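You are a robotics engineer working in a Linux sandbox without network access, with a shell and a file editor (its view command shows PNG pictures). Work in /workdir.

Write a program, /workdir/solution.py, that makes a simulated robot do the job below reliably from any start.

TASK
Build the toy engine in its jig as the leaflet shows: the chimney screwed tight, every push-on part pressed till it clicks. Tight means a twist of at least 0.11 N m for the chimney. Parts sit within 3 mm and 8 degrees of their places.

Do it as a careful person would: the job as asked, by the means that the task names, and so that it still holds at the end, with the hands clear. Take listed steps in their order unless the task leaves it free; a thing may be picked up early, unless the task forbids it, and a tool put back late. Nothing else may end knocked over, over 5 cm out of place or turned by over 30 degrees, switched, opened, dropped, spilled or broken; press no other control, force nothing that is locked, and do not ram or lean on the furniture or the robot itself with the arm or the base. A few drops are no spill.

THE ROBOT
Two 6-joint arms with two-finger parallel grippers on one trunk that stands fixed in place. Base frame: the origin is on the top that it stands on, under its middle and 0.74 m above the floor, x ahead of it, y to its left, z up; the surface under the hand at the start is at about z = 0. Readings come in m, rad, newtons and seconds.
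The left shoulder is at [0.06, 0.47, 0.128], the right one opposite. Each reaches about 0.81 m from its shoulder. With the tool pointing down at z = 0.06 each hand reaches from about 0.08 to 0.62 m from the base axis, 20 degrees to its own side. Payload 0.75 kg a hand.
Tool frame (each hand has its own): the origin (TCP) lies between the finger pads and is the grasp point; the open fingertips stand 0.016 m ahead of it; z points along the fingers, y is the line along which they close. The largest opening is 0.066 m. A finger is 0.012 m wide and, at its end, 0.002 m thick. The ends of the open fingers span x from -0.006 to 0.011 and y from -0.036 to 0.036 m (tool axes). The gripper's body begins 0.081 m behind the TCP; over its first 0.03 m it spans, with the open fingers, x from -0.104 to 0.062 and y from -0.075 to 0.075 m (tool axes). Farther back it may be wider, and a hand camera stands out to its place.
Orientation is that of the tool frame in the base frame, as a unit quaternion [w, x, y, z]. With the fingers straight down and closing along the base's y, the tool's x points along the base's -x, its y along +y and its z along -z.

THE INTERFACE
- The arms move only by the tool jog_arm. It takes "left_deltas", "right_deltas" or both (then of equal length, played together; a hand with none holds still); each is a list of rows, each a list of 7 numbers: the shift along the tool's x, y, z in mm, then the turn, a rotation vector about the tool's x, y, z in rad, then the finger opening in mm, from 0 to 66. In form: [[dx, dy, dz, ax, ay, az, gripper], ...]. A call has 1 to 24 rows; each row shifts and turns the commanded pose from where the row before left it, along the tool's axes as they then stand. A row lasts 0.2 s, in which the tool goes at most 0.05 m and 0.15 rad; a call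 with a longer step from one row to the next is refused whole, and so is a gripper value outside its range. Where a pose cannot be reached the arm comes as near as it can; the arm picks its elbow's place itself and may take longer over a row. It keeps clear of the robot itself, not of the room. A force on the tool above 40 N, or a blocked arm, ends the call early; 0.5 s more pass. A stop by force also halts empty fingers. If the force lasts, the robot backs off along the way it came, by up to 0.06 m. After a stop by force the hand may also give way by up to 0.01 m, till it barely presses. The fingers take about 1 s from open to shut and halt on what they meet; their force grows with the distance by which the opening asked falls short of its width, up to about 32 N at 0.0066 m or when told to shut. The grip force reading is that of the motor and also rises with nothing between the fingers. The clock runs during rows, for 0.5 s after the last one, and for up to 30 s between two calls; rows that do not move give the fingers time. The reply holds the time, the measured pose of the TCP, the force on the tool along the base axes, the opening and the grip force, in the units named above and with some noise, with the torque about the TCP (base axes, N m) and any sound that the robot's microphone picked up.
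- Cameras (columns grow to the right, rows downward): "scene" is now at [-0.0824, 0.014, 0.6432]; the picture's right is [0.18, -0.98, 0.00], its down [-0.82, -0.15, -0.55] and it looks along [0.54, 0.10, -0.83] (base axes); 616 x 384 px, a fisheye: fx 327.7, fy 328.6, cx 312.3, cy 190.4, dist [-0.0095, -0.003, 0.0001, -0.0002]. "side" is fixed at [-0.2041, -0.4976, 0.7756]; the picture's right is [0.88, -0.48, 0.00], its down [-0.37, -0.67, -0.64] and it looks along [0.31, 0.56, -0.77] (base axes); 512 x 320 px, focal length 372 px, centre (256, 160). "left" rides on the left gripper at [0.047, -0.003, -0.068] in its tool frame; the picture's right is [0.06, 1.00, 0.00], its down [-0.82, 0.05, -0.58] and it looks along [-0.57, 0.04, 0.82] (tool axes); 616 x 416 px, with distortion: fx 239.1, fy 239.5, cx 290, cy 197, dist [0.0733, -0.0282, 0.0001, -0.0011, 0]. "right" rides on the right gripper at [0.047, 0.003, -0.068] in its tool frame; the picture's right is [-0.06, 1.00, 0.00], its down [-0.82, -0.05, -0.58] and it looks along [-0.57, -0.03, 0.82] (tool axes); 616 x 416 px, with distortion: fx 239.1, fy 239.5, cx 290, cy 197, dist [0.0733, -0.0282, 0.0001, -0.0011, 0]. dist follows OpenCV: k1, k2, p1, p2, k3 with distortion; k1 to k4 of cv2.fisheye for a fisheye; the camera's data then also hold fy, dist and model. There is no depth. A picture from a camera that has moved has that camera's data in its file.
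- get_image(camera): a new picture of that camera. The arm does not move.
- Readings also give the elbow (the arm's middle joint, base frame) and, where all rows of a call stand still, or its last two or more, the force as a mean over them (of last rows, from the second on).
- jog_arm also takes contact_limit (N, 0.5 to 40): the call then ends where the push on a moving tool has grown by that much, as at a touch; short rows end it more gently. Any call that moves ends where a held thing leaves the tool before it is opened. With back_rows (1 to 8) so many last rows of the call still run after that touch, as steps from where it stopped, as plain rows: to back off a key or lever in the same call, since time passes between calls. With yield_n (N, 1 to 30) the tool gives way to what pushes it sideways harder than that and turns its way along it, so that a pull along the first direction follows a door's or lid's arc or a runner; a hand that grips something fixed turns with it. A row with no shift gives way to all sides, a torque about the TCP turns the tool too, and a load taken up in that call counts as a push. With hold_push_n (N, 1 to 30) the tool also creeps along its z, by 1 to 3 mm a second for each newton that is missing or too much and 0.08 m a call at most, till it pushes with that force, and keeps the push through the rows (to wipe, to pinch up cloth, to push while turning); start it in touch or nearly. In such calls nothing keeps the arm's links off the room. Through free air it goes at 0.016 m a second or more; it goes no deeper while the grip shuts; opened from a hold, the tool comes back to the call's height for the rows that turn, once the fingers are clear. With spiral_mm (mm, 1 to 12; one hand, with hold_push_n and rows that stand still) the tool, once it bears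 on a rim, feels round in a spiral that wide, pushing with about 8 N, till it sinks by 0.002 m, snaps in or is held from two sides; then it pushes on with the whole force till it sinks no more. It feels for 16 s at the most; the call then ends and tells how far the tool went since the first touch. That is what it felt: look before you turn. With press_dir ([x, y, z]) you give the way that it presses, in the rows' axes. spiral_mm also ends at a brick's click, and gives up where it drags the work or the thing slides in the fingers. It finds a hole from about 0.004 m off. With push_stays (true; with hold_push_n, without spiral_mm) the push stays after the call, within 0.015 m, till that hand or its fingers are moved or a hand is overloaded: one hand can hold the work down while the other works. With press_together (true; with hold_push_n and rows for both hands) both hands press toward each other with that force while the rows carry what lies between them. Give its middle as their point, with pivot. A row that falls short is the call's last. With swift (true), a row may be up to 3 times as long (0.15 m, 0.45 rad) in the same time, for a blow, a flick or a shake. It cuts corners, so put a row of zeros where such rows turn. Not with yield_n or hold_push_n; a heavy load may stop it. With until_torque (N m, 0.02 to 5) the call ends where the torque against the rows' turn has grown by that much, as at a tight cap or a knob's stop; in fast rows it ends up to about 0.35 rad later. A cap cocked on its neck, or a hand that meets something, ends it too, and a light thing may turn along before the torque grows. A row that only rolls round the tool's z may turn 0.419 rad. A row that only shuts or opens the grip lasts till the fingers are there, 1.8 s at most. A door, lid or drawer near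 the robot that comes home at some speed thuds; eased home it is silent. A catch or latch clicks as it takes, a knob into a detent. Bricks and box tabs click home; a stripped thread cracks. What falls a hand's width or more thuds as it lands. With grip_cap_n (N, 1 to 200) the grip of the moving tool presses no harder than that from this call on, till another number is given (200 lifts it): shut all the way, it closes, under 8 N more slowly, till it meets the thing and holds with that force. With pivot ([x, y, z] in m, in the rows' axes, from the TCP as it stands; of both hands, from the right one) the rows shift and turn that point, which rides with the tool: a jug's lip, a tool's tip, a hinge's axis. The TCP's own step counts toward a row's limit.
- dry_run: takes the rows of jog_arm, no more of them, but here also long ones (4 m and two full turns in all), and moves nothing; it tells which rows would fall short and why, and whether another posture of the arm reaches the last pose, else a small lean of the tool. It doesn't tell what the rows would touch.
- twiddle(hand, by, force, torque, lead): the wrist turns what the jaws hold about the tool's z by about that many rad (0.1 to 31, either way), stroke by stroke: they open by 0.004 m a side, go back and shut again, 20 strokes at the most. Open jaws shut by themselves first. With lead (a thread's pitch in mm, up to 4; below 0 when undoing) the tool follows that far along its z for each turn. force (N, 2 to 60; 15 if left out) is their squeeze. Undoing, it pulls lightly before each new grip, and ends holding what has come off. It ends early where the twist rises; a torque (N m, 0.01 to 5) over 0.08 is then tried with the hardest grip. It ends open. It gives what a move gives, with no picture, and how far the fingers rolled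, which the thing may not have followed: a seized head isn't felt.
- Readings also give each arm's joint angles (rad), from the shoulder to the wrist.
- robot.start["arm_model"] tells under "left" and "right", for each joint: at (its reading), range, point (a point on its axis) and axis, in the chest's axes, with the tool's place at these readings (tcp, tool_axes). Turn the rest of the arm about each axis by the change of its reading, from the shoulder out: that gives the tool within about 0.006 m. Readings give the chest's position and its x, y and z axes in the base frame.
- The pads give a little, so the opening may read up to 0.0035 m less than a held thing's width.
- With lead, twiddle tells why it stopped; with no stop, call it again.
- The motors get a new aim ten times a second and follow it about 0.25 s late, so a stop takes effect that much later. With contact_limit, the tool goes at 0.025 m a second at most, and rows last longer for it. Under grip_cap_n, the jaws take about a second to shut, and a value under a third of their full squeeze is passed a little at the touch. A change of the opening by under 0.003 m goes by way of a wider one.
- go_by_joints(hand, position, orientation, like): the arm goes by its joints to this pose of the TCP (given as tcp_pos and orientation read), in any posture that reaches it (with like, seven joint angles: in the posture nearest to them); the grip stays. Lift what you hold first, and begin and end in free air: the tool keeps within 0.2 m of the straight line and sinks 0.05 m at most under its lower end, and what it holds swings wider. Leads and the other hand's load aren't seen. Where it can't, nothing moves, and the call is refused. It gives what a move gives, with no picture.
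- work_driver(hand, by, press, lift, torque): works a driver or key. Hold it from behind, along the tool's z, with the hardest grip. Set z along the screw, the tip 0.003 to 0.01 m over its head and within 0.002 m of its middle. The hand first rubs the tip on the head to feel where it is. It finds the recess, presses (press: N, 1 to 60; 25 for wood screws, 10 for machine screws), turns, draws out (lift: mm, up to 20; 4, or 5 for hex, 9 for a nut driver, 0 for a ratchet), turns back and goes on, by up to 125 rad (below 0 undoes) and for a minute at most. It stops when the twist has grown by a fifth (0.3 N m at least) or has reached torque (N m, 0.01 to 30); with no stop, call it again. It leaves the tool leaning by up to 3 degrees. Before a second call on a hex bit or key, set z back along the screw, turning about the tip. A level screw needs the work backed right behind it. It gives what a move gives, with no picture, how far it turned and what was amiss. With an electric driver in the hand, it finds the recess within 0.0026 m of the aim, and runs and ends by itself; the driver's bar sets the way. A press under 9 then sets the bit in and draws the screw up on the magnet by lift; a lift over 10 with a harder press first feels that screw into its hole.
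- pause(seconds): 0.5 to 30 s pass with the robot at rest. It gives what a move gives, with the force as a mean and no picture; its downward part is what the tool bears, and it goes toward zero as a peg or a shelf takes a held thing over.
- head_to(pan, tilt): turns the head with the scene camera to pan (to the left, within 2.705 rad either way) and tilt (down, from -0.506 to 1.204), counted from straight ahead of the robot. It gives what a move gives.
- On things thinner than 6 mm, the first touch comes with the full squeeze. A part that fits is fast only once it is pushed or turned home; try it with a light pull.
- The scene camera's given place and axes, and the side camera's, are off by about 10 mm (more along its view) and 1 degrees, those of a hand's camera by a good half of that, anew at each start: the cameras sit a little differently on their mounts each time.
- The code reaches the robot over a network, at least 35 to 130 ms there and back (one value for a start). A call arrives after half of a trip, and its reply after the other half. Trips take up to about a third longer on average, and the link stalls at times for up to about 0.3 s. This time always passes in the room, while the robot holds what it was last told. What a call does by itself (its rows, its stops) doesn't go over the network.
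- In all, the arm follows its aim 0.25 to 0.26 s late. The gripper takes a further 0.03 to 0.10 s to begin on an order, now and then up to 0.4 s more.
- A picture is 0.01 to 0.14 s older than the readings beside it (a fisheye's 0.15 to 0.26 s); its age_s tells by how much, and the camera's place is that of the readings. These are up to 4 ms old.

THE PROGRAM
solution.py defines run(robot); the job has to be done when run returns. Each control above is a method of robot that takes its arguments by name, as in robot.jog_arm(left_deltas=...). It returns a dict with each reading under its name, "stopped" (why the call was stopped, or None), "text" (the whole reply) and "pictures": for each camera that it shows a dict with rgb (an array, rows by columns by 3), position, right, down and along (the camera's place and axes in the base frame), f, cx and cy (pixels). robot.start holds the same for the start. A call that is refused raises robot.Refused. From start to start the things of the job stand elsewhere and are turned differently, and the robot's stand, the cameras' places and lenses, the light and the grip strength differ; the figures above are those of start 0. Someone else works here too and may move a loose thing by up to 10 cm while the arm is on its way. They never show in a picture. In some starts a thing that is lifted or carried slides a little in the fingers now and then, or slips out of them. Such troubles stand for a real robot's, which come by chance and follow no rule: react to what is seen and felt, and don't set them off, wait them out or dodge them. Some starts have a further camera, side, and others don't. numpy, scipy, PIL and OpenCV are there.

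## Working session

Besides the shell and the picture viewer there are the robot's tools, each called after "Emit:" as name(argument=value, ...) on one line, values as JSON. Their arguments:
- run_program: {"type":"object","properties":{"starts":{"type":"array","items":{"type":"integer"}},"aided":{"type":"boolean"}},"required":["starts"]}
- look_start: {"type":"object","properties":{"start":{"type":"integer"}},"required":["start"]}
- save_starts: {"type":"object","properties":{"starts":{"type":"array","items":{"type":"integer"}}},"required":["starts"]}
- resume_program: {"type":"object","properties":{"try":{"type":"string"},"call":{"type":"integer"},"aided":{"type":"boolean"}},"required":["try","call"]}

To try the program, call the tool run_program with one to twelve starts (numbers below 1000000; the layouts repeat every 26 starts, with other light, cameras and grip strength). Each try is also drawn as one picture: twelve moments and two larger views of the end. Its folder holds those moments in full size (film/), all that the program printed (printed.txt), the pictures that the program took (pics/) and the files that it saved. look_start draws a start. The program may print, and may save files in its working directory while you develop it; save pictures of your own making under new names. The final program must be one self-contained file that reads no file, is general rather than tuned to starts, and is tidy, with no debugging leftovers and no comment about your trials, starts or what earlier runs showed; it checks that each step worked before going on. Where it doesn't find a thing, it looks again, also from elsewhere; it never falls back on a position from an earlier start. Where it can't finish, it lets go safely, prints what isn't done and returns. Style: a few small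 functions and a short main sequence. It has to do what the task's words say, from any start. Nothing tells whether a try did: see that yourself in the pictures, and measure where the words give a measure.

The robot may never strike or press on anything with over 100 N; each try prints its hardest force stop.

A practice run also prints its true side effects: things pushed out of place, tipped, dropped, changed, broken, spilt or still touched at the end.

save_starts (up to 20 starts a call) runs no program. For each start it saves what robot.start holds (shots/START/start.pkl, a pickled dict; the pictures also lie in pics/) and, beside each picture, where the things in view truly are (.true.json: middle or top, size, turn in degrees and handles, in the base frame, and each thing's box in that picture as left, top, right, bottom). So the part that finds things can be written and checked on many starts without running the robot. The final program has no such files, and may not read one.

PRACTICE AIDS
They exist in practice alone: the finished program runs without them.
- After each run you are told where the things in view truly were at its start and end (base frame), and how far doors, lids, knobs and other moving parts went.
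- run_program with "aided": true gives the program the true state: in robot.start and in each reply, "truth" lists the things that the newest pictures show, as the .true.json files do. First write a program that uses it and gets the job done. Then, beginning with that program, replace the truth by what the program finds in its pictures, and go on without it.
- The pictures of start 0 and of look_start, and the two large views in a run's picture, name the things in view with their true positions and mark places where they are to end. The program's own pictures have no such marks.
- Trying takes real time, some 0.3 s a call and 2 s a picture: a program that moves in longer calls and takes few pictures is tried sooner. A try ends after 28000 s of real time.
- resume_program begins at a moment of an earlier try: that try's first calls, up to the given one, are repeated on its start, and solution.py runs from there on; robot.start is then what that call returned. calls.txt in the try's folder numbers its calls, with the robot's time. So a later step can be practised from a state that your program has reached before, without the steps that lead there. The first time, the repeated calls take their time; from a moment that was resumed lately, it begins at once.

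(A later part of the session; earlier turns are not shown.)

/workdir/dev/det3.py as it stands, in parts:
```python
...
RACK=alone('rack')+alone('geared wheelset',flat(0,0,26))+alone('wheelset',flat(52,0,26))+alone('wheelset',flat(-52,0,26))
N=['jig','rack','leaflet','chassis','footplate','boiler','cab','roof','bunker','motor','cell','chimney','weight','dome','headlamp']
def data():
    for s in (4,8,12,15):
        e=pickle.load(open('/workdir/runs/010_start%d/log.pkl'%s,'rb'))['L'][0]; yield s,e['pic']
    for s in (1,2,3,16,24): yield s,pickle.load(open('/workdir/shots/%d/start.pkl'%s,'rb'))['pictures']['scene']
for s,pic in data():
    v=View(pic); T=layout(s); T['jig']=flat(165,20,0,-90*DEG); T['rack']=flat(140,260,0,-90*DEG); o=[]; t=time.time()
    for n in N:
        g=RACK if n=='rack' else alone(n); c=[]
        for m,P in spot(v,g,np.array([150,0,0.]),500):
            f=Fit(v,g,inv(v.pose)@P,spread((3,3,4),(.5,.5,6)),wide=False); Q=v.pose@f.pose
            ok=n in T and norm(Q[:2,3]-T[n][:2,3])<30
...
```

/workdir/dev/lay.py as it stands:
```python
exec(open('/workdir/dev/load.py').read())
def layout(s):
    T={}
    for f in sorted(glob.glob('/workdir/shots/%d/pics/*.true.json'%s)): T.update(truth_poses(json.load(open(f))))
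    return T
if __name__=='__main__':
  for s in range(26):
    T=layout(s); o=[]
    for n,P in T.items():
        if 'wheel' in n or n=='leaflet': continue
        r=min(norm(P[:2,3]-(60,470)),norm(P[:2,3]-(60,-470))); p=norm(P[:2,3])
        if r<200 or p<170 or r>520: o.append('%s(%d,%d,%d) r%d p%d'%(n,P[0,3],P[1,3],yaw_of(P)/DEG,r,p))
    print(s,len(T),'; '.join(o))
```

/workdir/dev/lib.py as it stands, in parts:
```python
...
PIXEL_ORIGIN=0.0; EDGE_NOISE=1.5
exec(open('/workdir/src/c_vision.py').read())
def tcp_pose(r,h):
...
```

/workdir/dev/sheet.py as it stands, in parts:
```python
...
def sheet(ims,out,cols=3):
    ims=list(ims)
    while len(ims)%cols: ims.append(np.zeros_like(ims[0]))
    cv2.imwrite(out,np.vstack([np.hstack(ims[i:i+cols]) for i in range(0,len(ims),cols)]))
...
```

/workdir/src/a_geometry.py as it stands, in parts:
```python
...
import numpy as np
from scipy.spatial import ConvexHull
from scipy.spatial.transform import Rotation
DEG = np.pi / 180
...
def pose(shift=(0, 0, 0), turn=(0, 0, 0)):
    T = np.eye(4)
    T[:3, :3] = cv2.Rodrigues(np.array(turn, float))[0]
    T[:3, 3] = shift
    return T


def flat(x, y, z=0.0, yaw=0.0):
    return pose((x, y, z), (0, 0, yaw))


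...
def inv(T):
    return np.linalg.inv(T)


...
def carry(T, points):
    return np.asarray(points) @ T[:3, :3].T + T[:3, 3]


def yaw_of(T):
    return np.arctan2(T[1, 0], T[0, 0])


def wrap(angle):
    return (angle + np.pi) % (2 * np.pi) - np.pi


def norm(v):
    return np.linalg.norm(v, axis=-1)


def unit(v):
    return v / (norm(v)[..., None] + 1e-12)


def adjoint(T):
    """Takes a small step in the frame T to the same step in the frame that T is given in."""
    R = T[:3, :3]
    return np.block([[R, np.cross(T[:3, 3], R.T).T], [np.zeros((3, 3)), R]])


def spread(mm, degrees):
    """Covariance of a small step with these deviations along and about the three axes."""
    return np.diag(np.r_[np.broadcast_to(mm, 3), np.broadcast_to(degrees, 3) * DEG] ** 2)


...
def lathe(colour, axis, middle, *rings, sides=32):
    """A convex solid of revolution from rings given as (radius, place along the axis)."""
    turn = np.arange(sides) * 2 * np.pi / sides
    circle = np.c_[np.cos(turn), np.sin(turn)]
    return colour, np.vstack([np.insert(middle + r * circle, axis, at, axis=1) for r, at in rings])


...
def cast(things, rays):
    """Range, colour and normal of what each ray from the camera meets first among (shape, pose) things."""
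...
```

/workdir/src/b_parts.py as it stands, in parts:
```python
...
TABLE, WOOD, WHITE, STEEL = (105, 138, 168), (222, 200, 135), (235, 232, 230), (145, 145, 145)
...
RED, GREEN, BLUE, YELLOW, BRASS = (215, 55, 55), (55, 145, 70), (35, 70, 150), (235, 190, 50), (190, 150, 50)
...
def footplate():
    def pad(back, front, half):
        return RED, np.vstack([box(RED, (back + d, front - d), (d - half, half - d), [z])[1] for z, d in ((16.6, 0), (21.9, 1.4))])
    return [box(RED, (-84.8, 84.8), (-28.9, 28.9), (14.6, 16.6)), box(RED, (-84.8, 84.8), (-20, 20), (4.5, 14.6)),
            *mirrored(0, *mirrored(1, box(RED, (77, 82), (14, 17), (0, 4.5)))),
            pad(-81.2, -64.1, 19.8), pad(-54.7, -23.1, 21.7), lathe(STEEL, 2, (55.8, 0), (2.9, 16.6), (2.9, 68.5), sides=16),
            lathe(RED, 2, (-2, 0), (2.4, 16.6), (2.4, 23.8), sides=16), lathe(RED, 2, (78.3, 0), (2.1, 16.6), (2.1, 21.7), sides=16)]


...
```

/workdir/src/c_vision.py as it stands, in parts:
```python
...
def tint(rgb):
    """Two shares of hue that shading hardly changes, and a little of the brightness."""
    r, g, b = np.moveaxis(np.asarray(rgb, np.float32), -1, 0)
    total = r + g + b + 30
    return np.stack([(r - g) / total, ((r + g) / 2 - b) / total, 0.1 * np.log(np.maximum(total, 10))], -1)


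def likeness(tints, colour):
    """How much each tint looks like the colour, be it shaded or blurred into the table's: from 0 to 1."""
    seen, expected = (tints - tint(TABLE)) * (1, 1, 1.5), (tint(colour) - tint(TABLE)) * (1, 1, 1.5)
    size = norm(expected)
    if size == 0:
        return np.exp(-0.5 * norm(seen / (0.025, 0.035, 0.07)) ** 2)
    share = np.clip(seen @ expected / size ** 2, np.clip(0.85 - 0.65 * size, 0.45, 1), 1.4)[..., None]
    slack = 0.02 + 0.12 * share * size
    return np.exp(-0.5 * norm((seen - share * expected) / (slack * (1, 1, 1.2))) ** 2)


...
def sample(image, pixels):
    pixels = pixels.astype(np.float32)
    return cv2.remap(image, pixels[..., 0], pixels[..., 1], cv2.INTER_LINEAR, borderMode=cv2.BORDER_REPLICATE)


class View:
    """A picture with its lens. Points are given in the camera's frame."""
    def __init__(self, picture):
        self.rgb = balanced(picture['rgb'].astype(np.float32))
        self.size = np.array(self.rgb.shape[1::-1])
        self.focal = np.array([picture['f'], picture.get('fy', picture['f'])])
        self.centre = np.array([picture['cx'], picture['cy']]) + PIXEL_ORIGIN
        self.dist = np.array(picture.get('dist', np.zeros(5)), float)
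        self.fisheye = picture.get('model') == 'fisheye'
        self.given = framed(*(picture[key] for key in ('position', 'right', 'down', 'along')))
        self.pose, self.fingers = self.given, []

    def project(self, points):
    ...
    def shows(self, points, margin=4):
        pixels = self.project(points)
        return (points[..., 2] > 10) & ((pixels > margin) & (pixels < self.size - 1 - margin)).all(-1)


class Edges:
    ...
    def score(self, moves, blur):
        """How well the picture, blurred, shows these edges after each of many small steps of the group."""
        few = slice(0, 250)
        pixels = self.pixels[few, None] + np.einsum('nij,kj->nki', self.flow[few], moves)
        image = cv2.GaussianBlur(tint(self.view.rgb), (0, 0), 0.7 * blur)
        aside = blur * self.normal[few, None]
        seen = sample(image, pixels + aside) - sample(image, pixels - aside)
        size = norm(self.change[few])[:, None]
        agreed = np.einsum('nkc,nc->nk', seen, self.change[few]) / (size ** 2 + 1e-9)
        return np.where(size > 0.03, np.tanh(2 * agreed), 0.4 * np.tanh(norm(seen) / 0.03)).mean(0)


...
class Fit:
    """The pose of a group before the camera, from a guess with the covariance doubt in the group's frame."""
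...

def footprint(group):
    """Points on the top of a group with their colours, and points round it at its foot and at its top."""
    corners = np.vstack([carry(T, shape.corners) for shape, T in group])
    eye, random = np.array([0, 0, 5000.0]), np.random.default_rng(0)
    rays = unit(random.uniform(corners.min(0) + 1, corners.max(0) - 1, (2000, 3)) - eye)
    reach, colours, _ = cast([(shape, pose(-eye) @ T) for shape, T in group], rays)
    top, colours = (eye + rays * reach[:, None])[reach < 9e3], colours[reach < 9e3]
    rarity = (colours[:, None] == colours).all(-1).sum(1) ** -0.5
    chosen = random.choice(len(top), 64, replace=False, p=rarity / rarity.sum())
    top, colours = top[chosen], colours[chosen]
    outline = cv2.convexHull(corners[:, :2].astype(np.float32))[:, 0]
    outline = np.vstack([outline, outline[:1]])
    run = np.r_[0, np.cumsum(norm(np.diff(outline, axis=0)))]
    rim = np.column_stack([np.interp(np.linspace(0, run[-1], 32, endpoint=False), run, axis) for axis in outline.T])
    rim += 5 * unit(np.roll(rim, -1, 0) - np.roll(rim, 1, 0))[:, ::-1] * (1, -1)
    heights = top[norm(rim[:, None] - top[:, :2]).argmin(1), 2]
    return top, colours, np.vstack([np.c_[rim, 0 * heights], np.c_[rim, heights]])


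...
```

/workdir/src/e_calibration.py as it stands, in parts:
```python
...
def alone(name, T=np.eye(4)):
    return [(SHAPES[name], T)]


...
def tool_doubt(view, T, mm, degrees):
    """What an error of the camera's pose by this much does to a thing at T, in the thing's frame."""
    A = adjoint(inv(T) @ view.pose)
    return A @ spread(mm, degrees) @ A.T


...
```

```bash
cd /workdir && python - <<'E'
s=open('src/c_vision.py').read()
i=s.index('def footprint(group)')
s=s[:i]+'''class Looks:
    """How a group on the table looks from nine sides: coloured points on it and points of the table round it."""

    def __init__(self, group):
        corners = np.vstack([carry(T, shape.corners) for shape, T in group])
        self.group, self.size = group, norm(corners[:, :2]).max()
        self.breadth, self.height = np.ptp(corners[:, :2], axis=0).min(), min(corners[:, 2].max(), 40)
        cell, random, rows = max(1, self.size / 50), np.random.default_rng(0), []
        across = np.arange(-self.size - 30, self.size + 30, cell)
        grid = np.stack(np.meshgrid(across, across, [5000]), -1).reshape(-1, 3)
        for turn, tilt in [(0, 0), *[(turn, 38) for turn in range(0, 360, 45)]]:
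            eye = flat(0, 0, self.height / 2, turn * DEG) @ pose(turn=(np.pi - tilt * DEG) * Y) @ flat(0, 0, -5000)
            reach, colours, _ = cast([(shape, inv(eye) @ T) for shape, T in group], unit(grid))
            missed = reach.reshape(len(across), -1) > 9e3
            outside, nearest = distance_transform_edt(missed, cell, return_indices=True)
            points = carry(eye, unit(grid) * reach.reshape(missed.shape)[tuple(nearest)].reshape(-1, 1))
            colours[missed.ravel()] = TABLE
            usable = np.flatnonzero((~missed | (abs(outside - 4 - cell) < cell)).ravel() & (points[:, 2] < 60))
            _, kinds, counts = np.unique(colours[usable], axis=0, return_inverse=True, return_counts=True)
            rarity = counts[kinds.ravel()] ** -0.5
            rows += [np.r_[points[i], colours[i], -eye[:3, 2]] for i in random.choice(usable, 64, p=rarity / rarity.sum())]
        self.points, colours, self.sides = np.split(np.array(rows), 3, axis=1)
        self.palette, kinds = np.unique(colours, axis=0, return_inverse=True)
        self.kinds, self.table = kinds.ravel(), (self.palette == TABLE).all(1)

    def merit(self, view, tries):
        """How well the picture's colours agree with the group at each (x, y, yaw), from 0 to 1."""
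        camera = inv(view.pose)
        feet, (cos, sin) = tries * (1, 1, 0), (f(tries[:, 2:]) for f in (np.cos, np.sin))
        middle = carry(camera, feet)
        ahead, left, up = ((view.project(middle + 30 * axis) - view.project(middle - 30 * axis)) / 60 for axis in camera[:3, :3].T)
        pixels = view.project(middle)[:, None] + self.points @ np.stack([cos * ahead + sin * left, cos * left - sin * ahead, up], 1)
        columns, rows = (pixels + 0.5).astype(int).clip(0, view.size - 1).T
        seen = np.stack([view.like(colour) for colour in self.palette])[self.kinds[:, None], rows, columns]
        x, y, z = np.split(unit(view.pose[:3, 3] - feet), 3, axis=1)
        weight = np.exp(12 * (self.sides @ np.c_[cos * x + sin * y, cos * y - sin * x, z].T - 1))
        member = np.eye(len(self.palette))[self.kinds].T
        totals = member @ weight + 1e-9
        shares = np.where(self.table[:, None], 1, totals / totals[~self.table].sum(0))
        return ((0.1 + 0.9 * (member @ (weight * seen)) / totals) ** shares).prod(0)

    def spot(self, view, middle, radius, count=3):
        """The likeliest (merit, pose) pairs of the group within radius of middle."""
        def leaders(tries, merits, count):
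            best = []
            while len(best) < count and merits.max() > 0:
                best.append(merits.argmax())
                merits = merits * (norm(tries[:, :2] - tries[best[-1], :2]) > 8 + 0.4 * self.size)
            return tries[best]

        def share(image, mm):
            return cv2.blur(image, (1 + 2 * int(mm * view.focal[0] / view.pose[2, 3]),) * 2)[rows, columns]

        random = np.random.default_rng(0)
        tries = random.uniform(-1, 1, (int(radius ** 2 / 3), 3)) * (radius, radius, np.pi) + (*middle[:2], 0)
        centres = carry(inv(view.pose), tries * (1, 1, 0) + self.height / 2 * Z)
        columns, rows = view.project(centres).astype(int).clip(0, view.size - 1).T
        own = np.max([view.like(colour) for colour in self.palette[~self.table]], 0)
        near, far = self.breadth / 2, self.breadth / 2 + 25
        apart = (far ** 2 * share(view.like(TABLE), far) - near ** 2 * share(view.like(TABLE), near)) / (far ** 2 - near ** 2)
        hope = share(own, near) * (0.05 + apart.clip(0, 1) ** 2) * view.shows(centres) * (norm(tries[:, :2] - middle[:2]) < radius)
        tries = leaders(tries, hope, 14)
        if not len(tries):
            return []
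        for stride, keep in ((0.25, 14), (0.15, 10), (0.08, 6), (0.04, 6), (0.02, count)):
            jitter = random.standard_normal((70, 1, 3)) * stride * (self.size + 5, self.size + 5, 2 + 20 * (keep == 14))
            jitter[::3, :, 2] += np.pi / 2 * random.integers(1, 4, (24, 1))
            tries = np.vstack([tries, *(tries + jitter)])
            tries = leaders(tries, self.merit(view, tries) * (norm(tries[:, :2] - middle[:2]) < radius), keep)
        return [(worth, flat(x, y, 0, yaw)) for worth, (x, y, yaw) in zip(self.merit(view, tries), tries)]
'''
s=s.replace("""        self.pose, self.fingers = self.given, []
""","""        self.pose, self.fingers, self.tints, self.maps = self.given, [], tint(self.rgb), {}

    def like(self, colour):
        \"\"\"How much each pixel looks like the colour.\"\"\"
        if tuple(colour) not in self.maps:
            self.maps[tuple(colour)] = likeness(self.tints, colour).astype(np.float32)
        return self.maps[tuple(colour)]
""").replace("image = cv2.GaussianBlur(tint(self.view.rgb),","image = cv2.GaussianBlur(self.view.tints,")
open('src/c_vision.py','w').write(s)
s=open('src/a_geometry.py').read()
s=s.replace("from scipy.spatial import ConvexHull","from scipy.ndimage import distance_transform_edt\nfrom scipy.spatial import ConvexHull")
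open('src/a_geometry.py','w').write(s)
s=open('dev/det3.py').read()
s=s.replace("def data():","t=time.time(); LK={n:Looks(RACK if n=='rack' else alone(n)) for n in N}; print(time.time()-t)\ndef data():").replace("spot(v,g,np.array([150,0,0.]),500)","LK[n].spot(v,np.array([50,0,0.]),520,4)")
s=s.replace("T['rack']=flat(140,260,0,-90*DEG);","T['rack']=flat(*T['geared wheelset'][:2,3],0,yaw_of(T['geared wheelset'])); T['jig']=T['rack']@flat(240,25);")
s=s.replace("f=Fit(v,g,inv(v.pose)@P,spread((3,3,4),(.5,.5,6)),wide=False)","f=Fit(v,g,inv(v.pose)@P,tool_doubt(v,P,(.1,.1,8),.1)+spread(2+LK[n].size/40,(.5,.5,5)))").replace("<30","<40")
open('dev/det3.py','w').write(s)
E
python dev/det3.py
```

```text
1.7707219123840332
4 24s jig *64/66(0) 45/36 | rack *35/69(0) 22/14 | leafl *42/55(179) 45/35 | chass *35/53(0) 30/36 | footp *37/71(178) *30/46(-1) | boile *30/70(0) 18/31 | cab *42/40(-90) *29/30(61) | roof *83/89(-178) *48/27(-170) | bunke *34/55(-14) *21/61(-178) | motor *34/22(27) 25/13 | cell *38/43(-4) 18/43 | chimn 44/54 33/40 | weigh *59/36(-70) 42/24 | dome *62/87(115) *31/47(-139) | headl *68/58(59) 53/38
8 20s jig *67/69(0) 48/37 | rack *39/71(0) 21/5 | leafl *43/83(0) 36/25 | chass *43/54(0) 30/28 | footp *41/74(-179) *33/51(0) | boile *32/68(1) *17/13(144) | cab *44/67(-1) *29/33(71) | roof *71/90(-179) *41/38(89) | bunke *36/64(-10) *28/69(-178) | motor *36/31(29) 24/20 | cell *43/47(-1) 19/27 | chimn *43/66(-154) 42/51 | weigh *62/51(-85) 37/21 | dome *61/88(-78) 39/57 | headl *65/64(85) 45/43
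12 19s jig *51/67(0) 33/39 | rack *27/70(0) 23/21 | leafl *41/81(0) 30/36 | chass *30/49(0) *34/42(0) | footp *42/74(179) 36/39 | boile *28/66(4) 17/30 | cab *45/59(-176) *29/39(87) | roof *63/50(90) 43/28 | bunke *30/68(-7) *23/52(170) | motor *38/59(0) 22/16 | cell *45/52(-2) 21/18 | chimn *56/63(139) 44/54 | weigh *50/42(-21) 35/27 | dome *64/86(150) 33/35 | headl *67/62(66) 44/53
15 20s jig *53/72(0) 42/41 | rack *30/73(0) 21/7 | leafl *40/90(0) 37/28 | chass *37/60(0) 30/29 | footp *39/69(-179) *33/49(0) | boile *28/66(2) 18/30 | cab *41/47(-90) *27/43(95) | roof *69/54(90) 44/65 | bunke *31/53(-19) 24/46 | motor *50/63(2) 26/17 | cell *57/61(0) *24/33(-171) | chimn *39/71(131) 37/52 | weigh *58/43(-16) 40/32 | dome *68/87(-173) 36/47 | headl *66/77(0) 45/52
1 22s jig *58/68(0) *42/38(0) | rack *28/68(0) 21/18 | leafl *27/69(0) 27/31 | chass *37/54(0) *31/28(-179) | footp *42/79(0) *34/49(-2) | boile *31/66(7) 18/29 | cab *42/66(2) *26/63(2) | roof *67/92(-179) *44/40(90) | bunke *34/68(-3) *27/68(-176) | motor *51/58(1) 24/24 | cell *46/57(-2) 22/41 | chimn *41/59(173) 41/52 | weigh *55/46(-24) 43/47 | dome *65/88(132) 34/42 | headl *65/74(96) 42/54
2 20s jig *56/69(0) 42/38 | rack *31/71(0) 21/11 | leafl *38/78(0) 29/16 | chass *36/50(-1) 28/24 | footp *40/85(0) *33/61(0) | boile *25/72(1) 19/14 | cab *36/57(178) 27/26 | roof *68/92(-1) *42/33(176) | bunke *29/70(-179) *31/56(-15) | motor *53/55(0) *24/17(-140) | cell *44/41(-4) *24/41(-177) | chimn *48/63(104) 40/24 | weigh *58/51(-88) 42/29 | dome *53/86(109) *37/60(-140) | headl *64/70(5) 43/50
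3 20s jig *53/70(0) *46/46(-179) | rack *31/73(0) 21/8 | leafl *23/55(-179) 28/26 | chass *44/60(0) 34/39 | footp *42/76(1) 30/29 | boile *30/70(4) 18/27 | cab *47/70(-177) *33/43(-88) | roof *74/94(0) *41/88(179) | bunke *36/76(-1) *23/27(126) | motor *55/58(-2) 24/18 | cell *32/66(1) 17/22 | chimn *53/56(-116) 43/55 | weigh *49/55(-80) 40/38 | dome *66/91(152) *39/67(-130) | headl *63/76(84) 51/44
16 21s jig *54/59(0) 33/32 | rack *25/16(157) 20/15 | leafl 43/30 39/32 | chass *41/48(0) *29/32(0) | footp *49/78(179) *44/50(179) | boile *35/67(0) 16/13 | cab *50/70(178) *36/62(-173) | roof *64/91(0) 41/21 | bunke *26/69(0) *19/61(-167) | motor *28/61(0) 25/16 | cell *50/43(0) 18/38 | chimn *40/47(43) 48/25 | weigh 44/19 39/16 | dome *61/90(103) 30/51 | headl *58/71(-7) 40/57
24 20s jig *51/71(179) 41/40 | rack *30/77(179) 22/6 | leafl 43/36 38/36 | chass *43/60(-1) *32/39(-1) | footp *40/83(0) 30/31 | boile *29/72(2) 17/20 | cab *46/70(3) *28/38(-87) | roof *64/51(90) *51/50(87) | bunke *33/66(-10) *26/61(-173) | motor *59/60(0) *23/23(-176) | cell *46/51(-2) 18/44 | chimn *49/62(175) 38/23 | weigh *51/59(-81) 38/42 | dome *61/90(144) 36/55 | headl *58/69(6) 43/42
```

```bash
cd /workdir && cat > dev/det4.py <<'E'
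exec(open('/workdir/dev/det3.py').read().split("for s,pic in data")[0])
import collections; C=collections.defaultdict(list); ims=[]
for s,pic in data():
    if s in (16,24): continue
    v=View(pic); T=layout(s); T['rack']=flat(140,260,0,-90*DEG); T['jig']=flat(165,20,0,-90*DEG)
    J=Fit(v,alone('jig'),inv(v.pose)@T['jig'],tool_doubt(v,T['jig'],10,1)); v.pose=T['jig']@inv(J.pose)
    for n in N:
        L=LK[n]; f=Fit(v,L.group,inv(v.pose)@T[n],spread((3,3,1),(.3,.3,1))); P=carry(f.pose,L.points); px=v.project(P)
        w=L.sides@unit(inv(f.pose)[:3,3])>.9
        for k,c in enumerate(L.palette):
            m=w&(L.kinds==k)&v.shows(P)
            if m.sum(): col=sample(v.rgb,px[m][None])[0]; C[n,tuple(c.astype(int).tolist())].append(np.r_[np.median(col,0),100*likeness(tint(col),c).mean()])
        if s==4 and n not in('leaflet',): x,y=v.project(f.pose[:3,3]).astype(int); ims.append(cv2.resize(v.rgb[y-25:y+20,x-25:x+25,::-1].clip(0,255).astype('uint8'),None,fx=4,fy=4,interpolation=0))
for k,v in C.items():
    print(k[0],k[1],np.mean(v,0).astype(int),np.array(v)[:,3].astype(int))
sheet(ims,'pics/t.png',7)
E
python dev/det4.py
```

```text
1.565530776977539
jig (105, 138, 168) [101 128 151  73] [76 74 71 77 68 67 76]
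jig (145, 145, 145) [165 152 120  56] [73 40 55 63 56 56 50]
jig (215, 55, 55) [204 137  99  26] [32 33 28 36  7 13 33]
jig (222, 200, 135) [212 192 143  89] [89 89 89 88 91 90 90]
rack (55, 55, 58) [56 56 50 47] [56 47 55 58 29 33 53]
rack (105, 138, 168) [ 87 100 119  52] [55 54 52 55 47 55 49]
rack (145, 145, 145) [142 126 102  52] [61 34 51 49 55 62 49]
rack (215, 55, 55) [146  57  48  69] [69 73 74 74 62 59 71]
rack (222, 200, 135) [158 140 101  60] [60 57 56 58 64 67 58]
rack (235, 232, 230) [210 205 191  70] [80 82 84 82 56 50 59]
leaflet (105, 138, 168) [ 85 105 123  39] [42 37 41 48 33 40 30]
leaflet (235, 232, 230) [178 178 172  50] [57 57 55 58 39 47 36]
chassis (55, 55, 58) [90 82 86 33] [45 39 22 48 34 28 15]
chassis (105, 138, 168) [ 77  99 120  68] [61 71 74 70 72 60 69]
chassis (115, 115, 115) [ 93  97 103  65] [54 62 73 62 67 60 76]
chassis (190, 150, 50) [131  95  91  13] [37 30  3  5  6  8  4]
chassis (215, 55, 55) [123  74  81  61] [47 61 64 58 71 71 52]
footplate (105, 138, 168) [101 121 146  56] [57 57 56 58 57 54 55]
footplate (145, 145, 145) [179  60  57   0] [0 0 0 0 0 0 0]
footplate (215, 55, 55) [238 111 111  85] [76 83 86 84 88 85 89]
boiler (30, 30, 30) [44 45 46 75] [93 78 77 81 80 58 62]
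boiler (55, 55, 58) [57 63 65 66] [67 69 72 56 72 56 69]
boiler (55, 145, 70) [ 70 142  92  46] [43 46 43 46 45 53 48]
boiler (105, 138, 168) [ 86 113 133  66] [75 63 59 71 61 64 73]
boiler (190, 150, 50) [ 78 138  77   0] [0 0 1 0 0 0 0]
cab (35, 70, 150) [ 38  68 119  56] [62 57 63 54 55 42 61]
cab (105, 138, 168) [ 95 124 153  77] [76 78 77 77 74 85 75]
roof (105, 138, 168) [ 90 115 139  81] [85 83 76 86 68 80 87]
roof (235, 232, 230) [257 260 260  88] [94 80 89 87 88 91 87]
bunker (30, 30, 30) [42 37 25 28] [24 26 30 35 28 27 28]
bunker (105, 138, 168) [ 99 124 147  66] [69 74 61 68 61 60 67]
bunker (235, 190, 50) [136 118  64  64] [62 70 71 63 59 66 59]
motor (105, 138, 168) [ 92 115 140  72] [86 71 61 75 76 71 64]
motor (145, 145, 145) [129 123 128  54] [51 49 48 49 54 54 71]
motor (215, 55, 55) [149  97  98  64] [73 64 73 64 61 55 58]
motor (235, 232, 230) [171 183 193  74] [76 58 81 87 87 61 72]
cell (55, 145, 70) [ 54 126  84  68] [62 65 68 71 71 71 67]
cell (105, 138, 168) [ 76 105 123  67] [62 79 71 78 63 76 44]
cell (145, 145, 145) [ 95 110 114  40] [21 27 41 55 57 30 48]
chimney (30, 30, 30) [18 19 20 55] [28 52 75 36 54 69 73]
chimney (55, 55, 58) [48 55 64 28] [17 21 38 17 33 28 39]
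chimney (105, 138, 168) [ 98 128 155  89] [95 97 88 95 70 90 84]
weight (105, 138, 168) [ 82 107 131  81] [87 87 68 84 89 81 71]
weight (115, 115, 115) [102 113 119  53] [53 53 63 50 47 53 51]
dome (105, 138, 168) [100 126 147  66] [72 64 74 73 59 53 64]
dome (235, 190, 50) [169 150  71  77] [73 72 72 83 78 79 79]
headlamp (105, 138, 168) [ 95 124 151  92] [90 94 95 88 93 96 89]
headlamp (235, 232, 230) [191 204 211  68] [74 67 65 72 67 65 64]
```

View /workdir/pics/t.png

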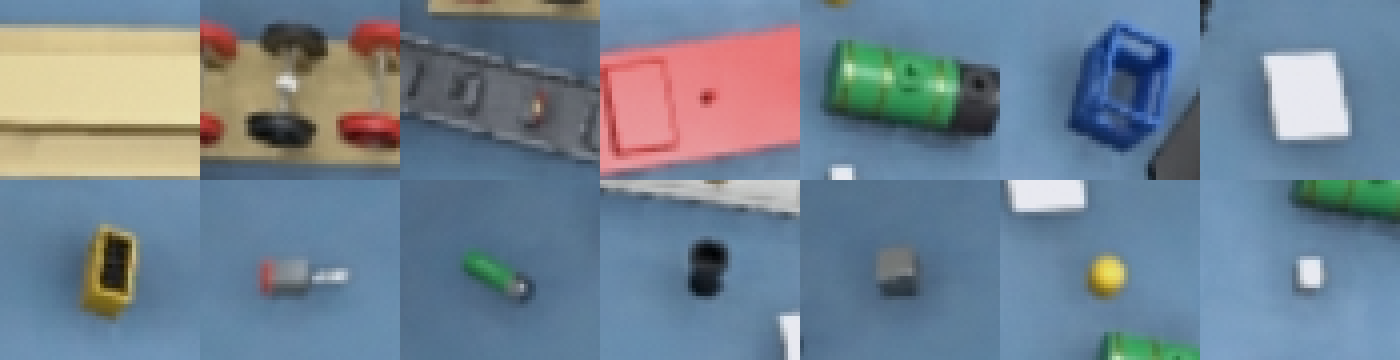

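```bash
cd /workdir && cp -r src dev/src_old && python - <<'E'
s=open('src/c_vision.py').read()
s=s.replace("abs(outside - 4 - cell) < cell","abs(outside - 5 - cell) < cell")
s=s.replace("""    slack = 0.02 + 0.12 * share * size
""","""    slack = 0.02 + 0.12 * share * size + 0.03 * (max(colour) < 60)
""")
s=s.replace("""        tries = leaders(tries, hope, 14)
        if not len(tries):
            return []
""","""        if hope.max() < 0.03:
            return []
        tries = leaders(tries[hope > 0.02], hope[hope > 0.02], 14)
""")
s=s.replace("""        return [(worth, flat(x, y, 0, yaw)) for worth, (x, y, yaw) in zip(self.merit(view, tries), tries)]
""","""        return tries

    def find(self, view, middle, radius, heading=None, count=3, others=()):
        \"\"\"Where the group may stand within radius of middle, as (score, pose) pairs, the best first.

        Of turns that look alike, the one nearest to heading is taken.
        \"\"\"
        found = []
        for place in self.spot(view, middle, radius, count):
            tries, rivals = place + np.outer(range(4), Z) * np.pi / 2, []
            merits = self.merit(view, tries)
            for x, y, yaw in tries[merits > 0.75 * merits.max()]:
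                T = flat(x, y, 0, yaw)
                doubt = tool_doubt(view, T, (0.1, 0.1, 6), 0.2) + spread(np.array([1, 1, 0.5]) * (2 + self.size / 40), (0.5, 0.5, 7))
                fit = Fit(view, self.group, inv(view.pose) @ T, doubt, others)
                T = view.pose @ fit.pose
                foot = view.pose[:3, 3] + (T - view.pose)[:3, 3] * view.pose[2, 3] / (view.pose - T)[2, 3]
                score = fit.quality * self.merit(view, np.array([[*foot[:2], yaw_of(T)]]))[0]
                favour = 1 if heading is None else 1 + 0.08 * np.cos(yaw_of(T) - heading)
                rivals.append((score * favour, flat(*foot[:2], 0, yaw_of(T))))
            found += best_first(rivals)[:1]
        return best_first(found)
""").replace('"""The likeliest (merit, pose) pairs of the group within radius of middle."""','"""The (x, y, yaw) within radius of middle at which the colours agree best."""').replace("def spot(self, view, middle, radius, count=3)","def spot(self, view, middle, radius, count)")
open('src/c_vision.py','w').write(s)
s=open('src/a_geometry.py').read()
s=s.replace("""def adjoint(T):""","""def best_first(pairs):
    return sorted(pairs, key=lambda pair: -pair[0])


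def adjoint(T):""")
open('src/a_geometry.py','w').write(s)
s=open('src/b_parts.py').read()
s=s.replace("lathe(STEEL, 2, (55.8, 0), (2.9, 16.6), (2.9, 68.5), sides=16),","lathe(RED, 2, (55.8, 0), (3.2, 16.6), (3.2, 58), sides=16),\n            lathe(STEEL, 2, (55.8, 0), (2.9, 58), (2.9, 68.5), sides=16),")
open('src/b_parts.py','w').write(s)
s=open('dev/det3.py').read()
s=s.split("        g=RACK if n")[0]+"""        c=[]
        for m,Q in LK[n].find(v,np.array([50,0,0.]),520,None if n=='jig' else yaw_of(T['jig'])):
            ok=n in T and norm(Q[:2,3]-T[n][:2,3])<30
            c.append('%s%d'%('*' if ok else '',100*m)+('(%d)'%(wrap(yaw_of(Q)-yaw_of(T[n]))/DEG) if ok else ''))
        o.append(n[:4]+' '+' '.join(c[:1]+[x for x in c[1:] if '*' not in x or '*' not in c[0]][:1]))
    print(s,'%.0fs'%(time.time()-t),'|'.join(o))
"""
open('dev/det3.py','w').write(s)
E
python dev/det3.py
```

```text
1.1123058795928955
4 24s jig *48(0) 19|rack *29(0) 5|leaf 9 *7(0)|chas *14(0) 7|foot *29(-1) 18|boil *26(3) 3|cab *36(3)|roof *82(1)|bunk *30(1) 11|moto *33(1) 6|cell *17(-7) 6|chim *36(33) 22|weig *22(-72) 14|dome *60(42)|head *37(54) 26
8 26s jig *51(0) 17|rack 4 2|leaf *10(0) 6|chas *27(0) 7|foot *38(0) 17|boil *25(0) 5|cab *33(-1)|roof *69(0)|bunk *35(0)|moto *31(1) 2|cell *22(-1) 9|chim *42(17) 24|weig *26(-74) 9|dome *59(63) 25|head *45(-4) 27
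12 25s jig *34(0) 11|rack *22(0) 4|leaf 7 6|chas *27(0) 11|foot *26(0) 19|boil *22(0) 6|cab *33(3)|roof *65(-1) 8|bunk *32(0) 13|moto *26(0) 6|cell 23 10|chim *46(-37) 25|weig *27(-4) 4|dome *63(66) 16|head *35(55) 27
15 28s jig *38(0) 15|rack *26(0) 4|leaf 5 3|chas *28(0) 9|foot *18(0) 12|boil 7 1|cab 30 *7(-42)|roof 62 24|bunk 32 23|moto *36(1) 4|cell *36(1) 4|chim *40(110) 20|weig *28(-7) 18|dome *67(56) 17|head 38 27
1 28s jig *44(0) 15|rack 2 2|leaf 5 3|chas *14(0) 6|foot *33(0) 14|boil *23(6) 0|cab *32(2)|roof *67(0) 17|bunk *28(0) 4|moto *33(3) 4|cell *28(1) 11|chim *35(84) 24|weig *26(-19) 19|dome *61(-38)|head *46(77) 29
2 27s jig *43(0) 17|rack *28(0) 4|leaf 6 4|chas *19(-1) 8|foot *28(0) 21|boil *22(1) 2|cab *25(-1) 5|roof *72(-2) 9|bunk *28(0) 3|moto *25(0) 4|cell *18(-5) 3|chim *40(12) 17|weig *26(-99) 10|dome *57(54)|head *34(55) 22
3 27s jig *46(-179) 18|rack *27(0) 2|leaf 4 *4(0)|chas *31(0) 15|foot *32(1) 15|boil *25(2) 5|cab *37(1)|roof *78(1)|bunk *36(-1) 5|moto *33(0) 4|cell *20(-4) 9|chim *41(80) 25|weig *26(-77) 18|dome *65(-43)|head *47(85) 30
16 24s jig *34(179) 9|rack 1 1|leaf 10 7|chas *22(0) 9|foot *38(0) 17|boil *28(0) 5|cab *39(0)|roof *67(-1) 11|bunk *21(0)|moto *19(0) 4|cell *22(4) 10|chim *28(55) 12|weig 8 6|dome *64(6) 10|head *41(-1) 19
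24 22s jig *49(0) 18|rack *28(0) 2|leaf 5 3|chas *32(0) 14|foot *27(0) 18|boil *24(-1) 3|cab *38(2) 4|roof *68(0)|bunk *33(0) 3|moto *38(1) 3|cell *27(1) 9|chim *42(110)|weig *25(-71) 16|dome *58(-16) 15|head *37(27) 23
```

```bash
cd /workdir && cat > dev/det4.py <<'E'
exec(open('/workdir/dev/det3.py').read().split("for s,pic in data")[0])
ims=[]
for s,pic in data():
    v=View(pic); T=layout(s); T['rack']=flat(*T['geared wheelset'][:2,3],0,yaw_of(T['geared wheelset'])); T['jig']=T['rack']@flat(240,25); o=[]
    for n in ('leaflet','rack','jig'):
        if n not in T: continue
        L=LK[n]; t=np.r_[T[n][:2,3],yaw_of(T[n])]; tr=t+np.random.default_rng(0).normal(size=(3000,3))*(15,15,.03); m=L.merit(v,tr); b=tr[m.argmax()]
        sp=L.spot(v,np.array([50,0,0.]),520,3)
        o.append('%s best %.2f %s spot %s %s'%(n,m.max(),(b-t)[:2].round(),L.merit(v,sp).round(2),norm(sp[:,:2]-b[:2]).round()))
        if n=='jig':
            f=Fit(v,L.group,inv(v.pose)@flat(*b[:2],0,b[2]),spread(5,1)); x,y=v.project(carry(f.pose,[100,0,5.3])).astype(int); ims.append(cv2.resize(v.rgb[y-15:y+15,x-15:x+15,::-1].clip(0,255).astype('uint8'),None,fx=4,fy=4,interpolation=0))
    print(s,' | '.join(o))
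    if s==15: big=cv2.cvtColor(pic['rgb'],cv2.COLOR_RGB2BGR)
a=np.hstack(ims); cv2.imwrite('pics/t.png',np.vstack([a,cv2.resize(big,(a.shape[1],673))]))
E
python dev/det4.py
```

```text
1.459580898284912
4 leaflet best 0.47 [-12.   4.] spot [0.47 0.44 0.32] [ 31.  79. 124.] | rack best 0.42 [ 1. -6.] spot [0.43 0.29 0.28] [  1. 327.  91.] | jig best 0.75 [-2. -5.] spot [0.75 0.52 0.41] [  1.  64. 133.]
8 leaflet best 0.50 [-18.   2.] spot [0.46 0.39 0.36] [ 28.  76. 150.] | rack best 0.43 [ -0. -11.] spot [0.28 0.27 0.25] [315.  97. 150.] | jig best 0.74 [ 0. -3.] spot [0.73 0.51 0.44] [ 1. 68. 61.]
12 leaflet best 0.45 [ 7. -9.] spot [0.42 0.4  0.37] [  5. 147. 174.] | rack best 0.34 [18. 17.] spot [0.3  0.29 0.28] [  8. 344.  71.] | jig best 0.58 [18. 16.] spot [0.55 0.37 0.37] [ 12.  66. 248.]
15 leaflet best 0.44 [ -4. -12.] spot [0.45 0.38 0.37] [  8. 159. 181.] | rack best 0.37 [17.  3.] spot [0.39 0.24 0.24] [  2. 192. 194.] | jig best 0.59 [19.  2.] spot [0.58 0.42 0.39] [ 13.  70. 248.]
1 leaflet best 0.30 [-28.  17.] spot [0.35 0.3  0.29] [153.   8. 294.] | rack best 0.34 [ 1. 24.] spot [0.28 0.25 0.25] [172.  82. 120.] | jig best 0.68 [ 2. 24.] spot [0.68 0.44 0.39] [  1.  73. 251.]
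2 leaflet best 0.40 [3. 5.] spot [0.39 0.34 0.32] [ 10. 148.  93.] | rack best 0.39 [14.  2.] spot [0.4  0.25 0.24] [  1. 159.  48.] | jig best 0.65 [ 9. -1.] spot [0.62 0.48 0.45] [ 5. 77. 67.]
3 leaflet best 0.30 [-21. -11.] spot [0.3  0.3  0.28] [  9. 151. 168.] | rack best 0.37 [-10.   7.] spot [0.29 0.25 0.25] [  5. 155.  75.] | jig best 0.71 [-7.  7.] spot [0.68 0.49 0.42] [ 2. 67. 62.]
16 rack best 0.42 [-9. 12.] spot [0.26 0.23 0.22] [ 97. 313. 145.] | jig best 0.57 [-8. -0.] spot [0.6  0.44 0.35] [ 1. 63. 68.]
24 rack best 0.38 [-8. -7.] spot [0.37 0.26 0.26] [  1.  65. 327.] | jig best 0.68 [-11.  -6.] spot [0.67 0.48 0.4 ] [  2.  64. 250.]
```

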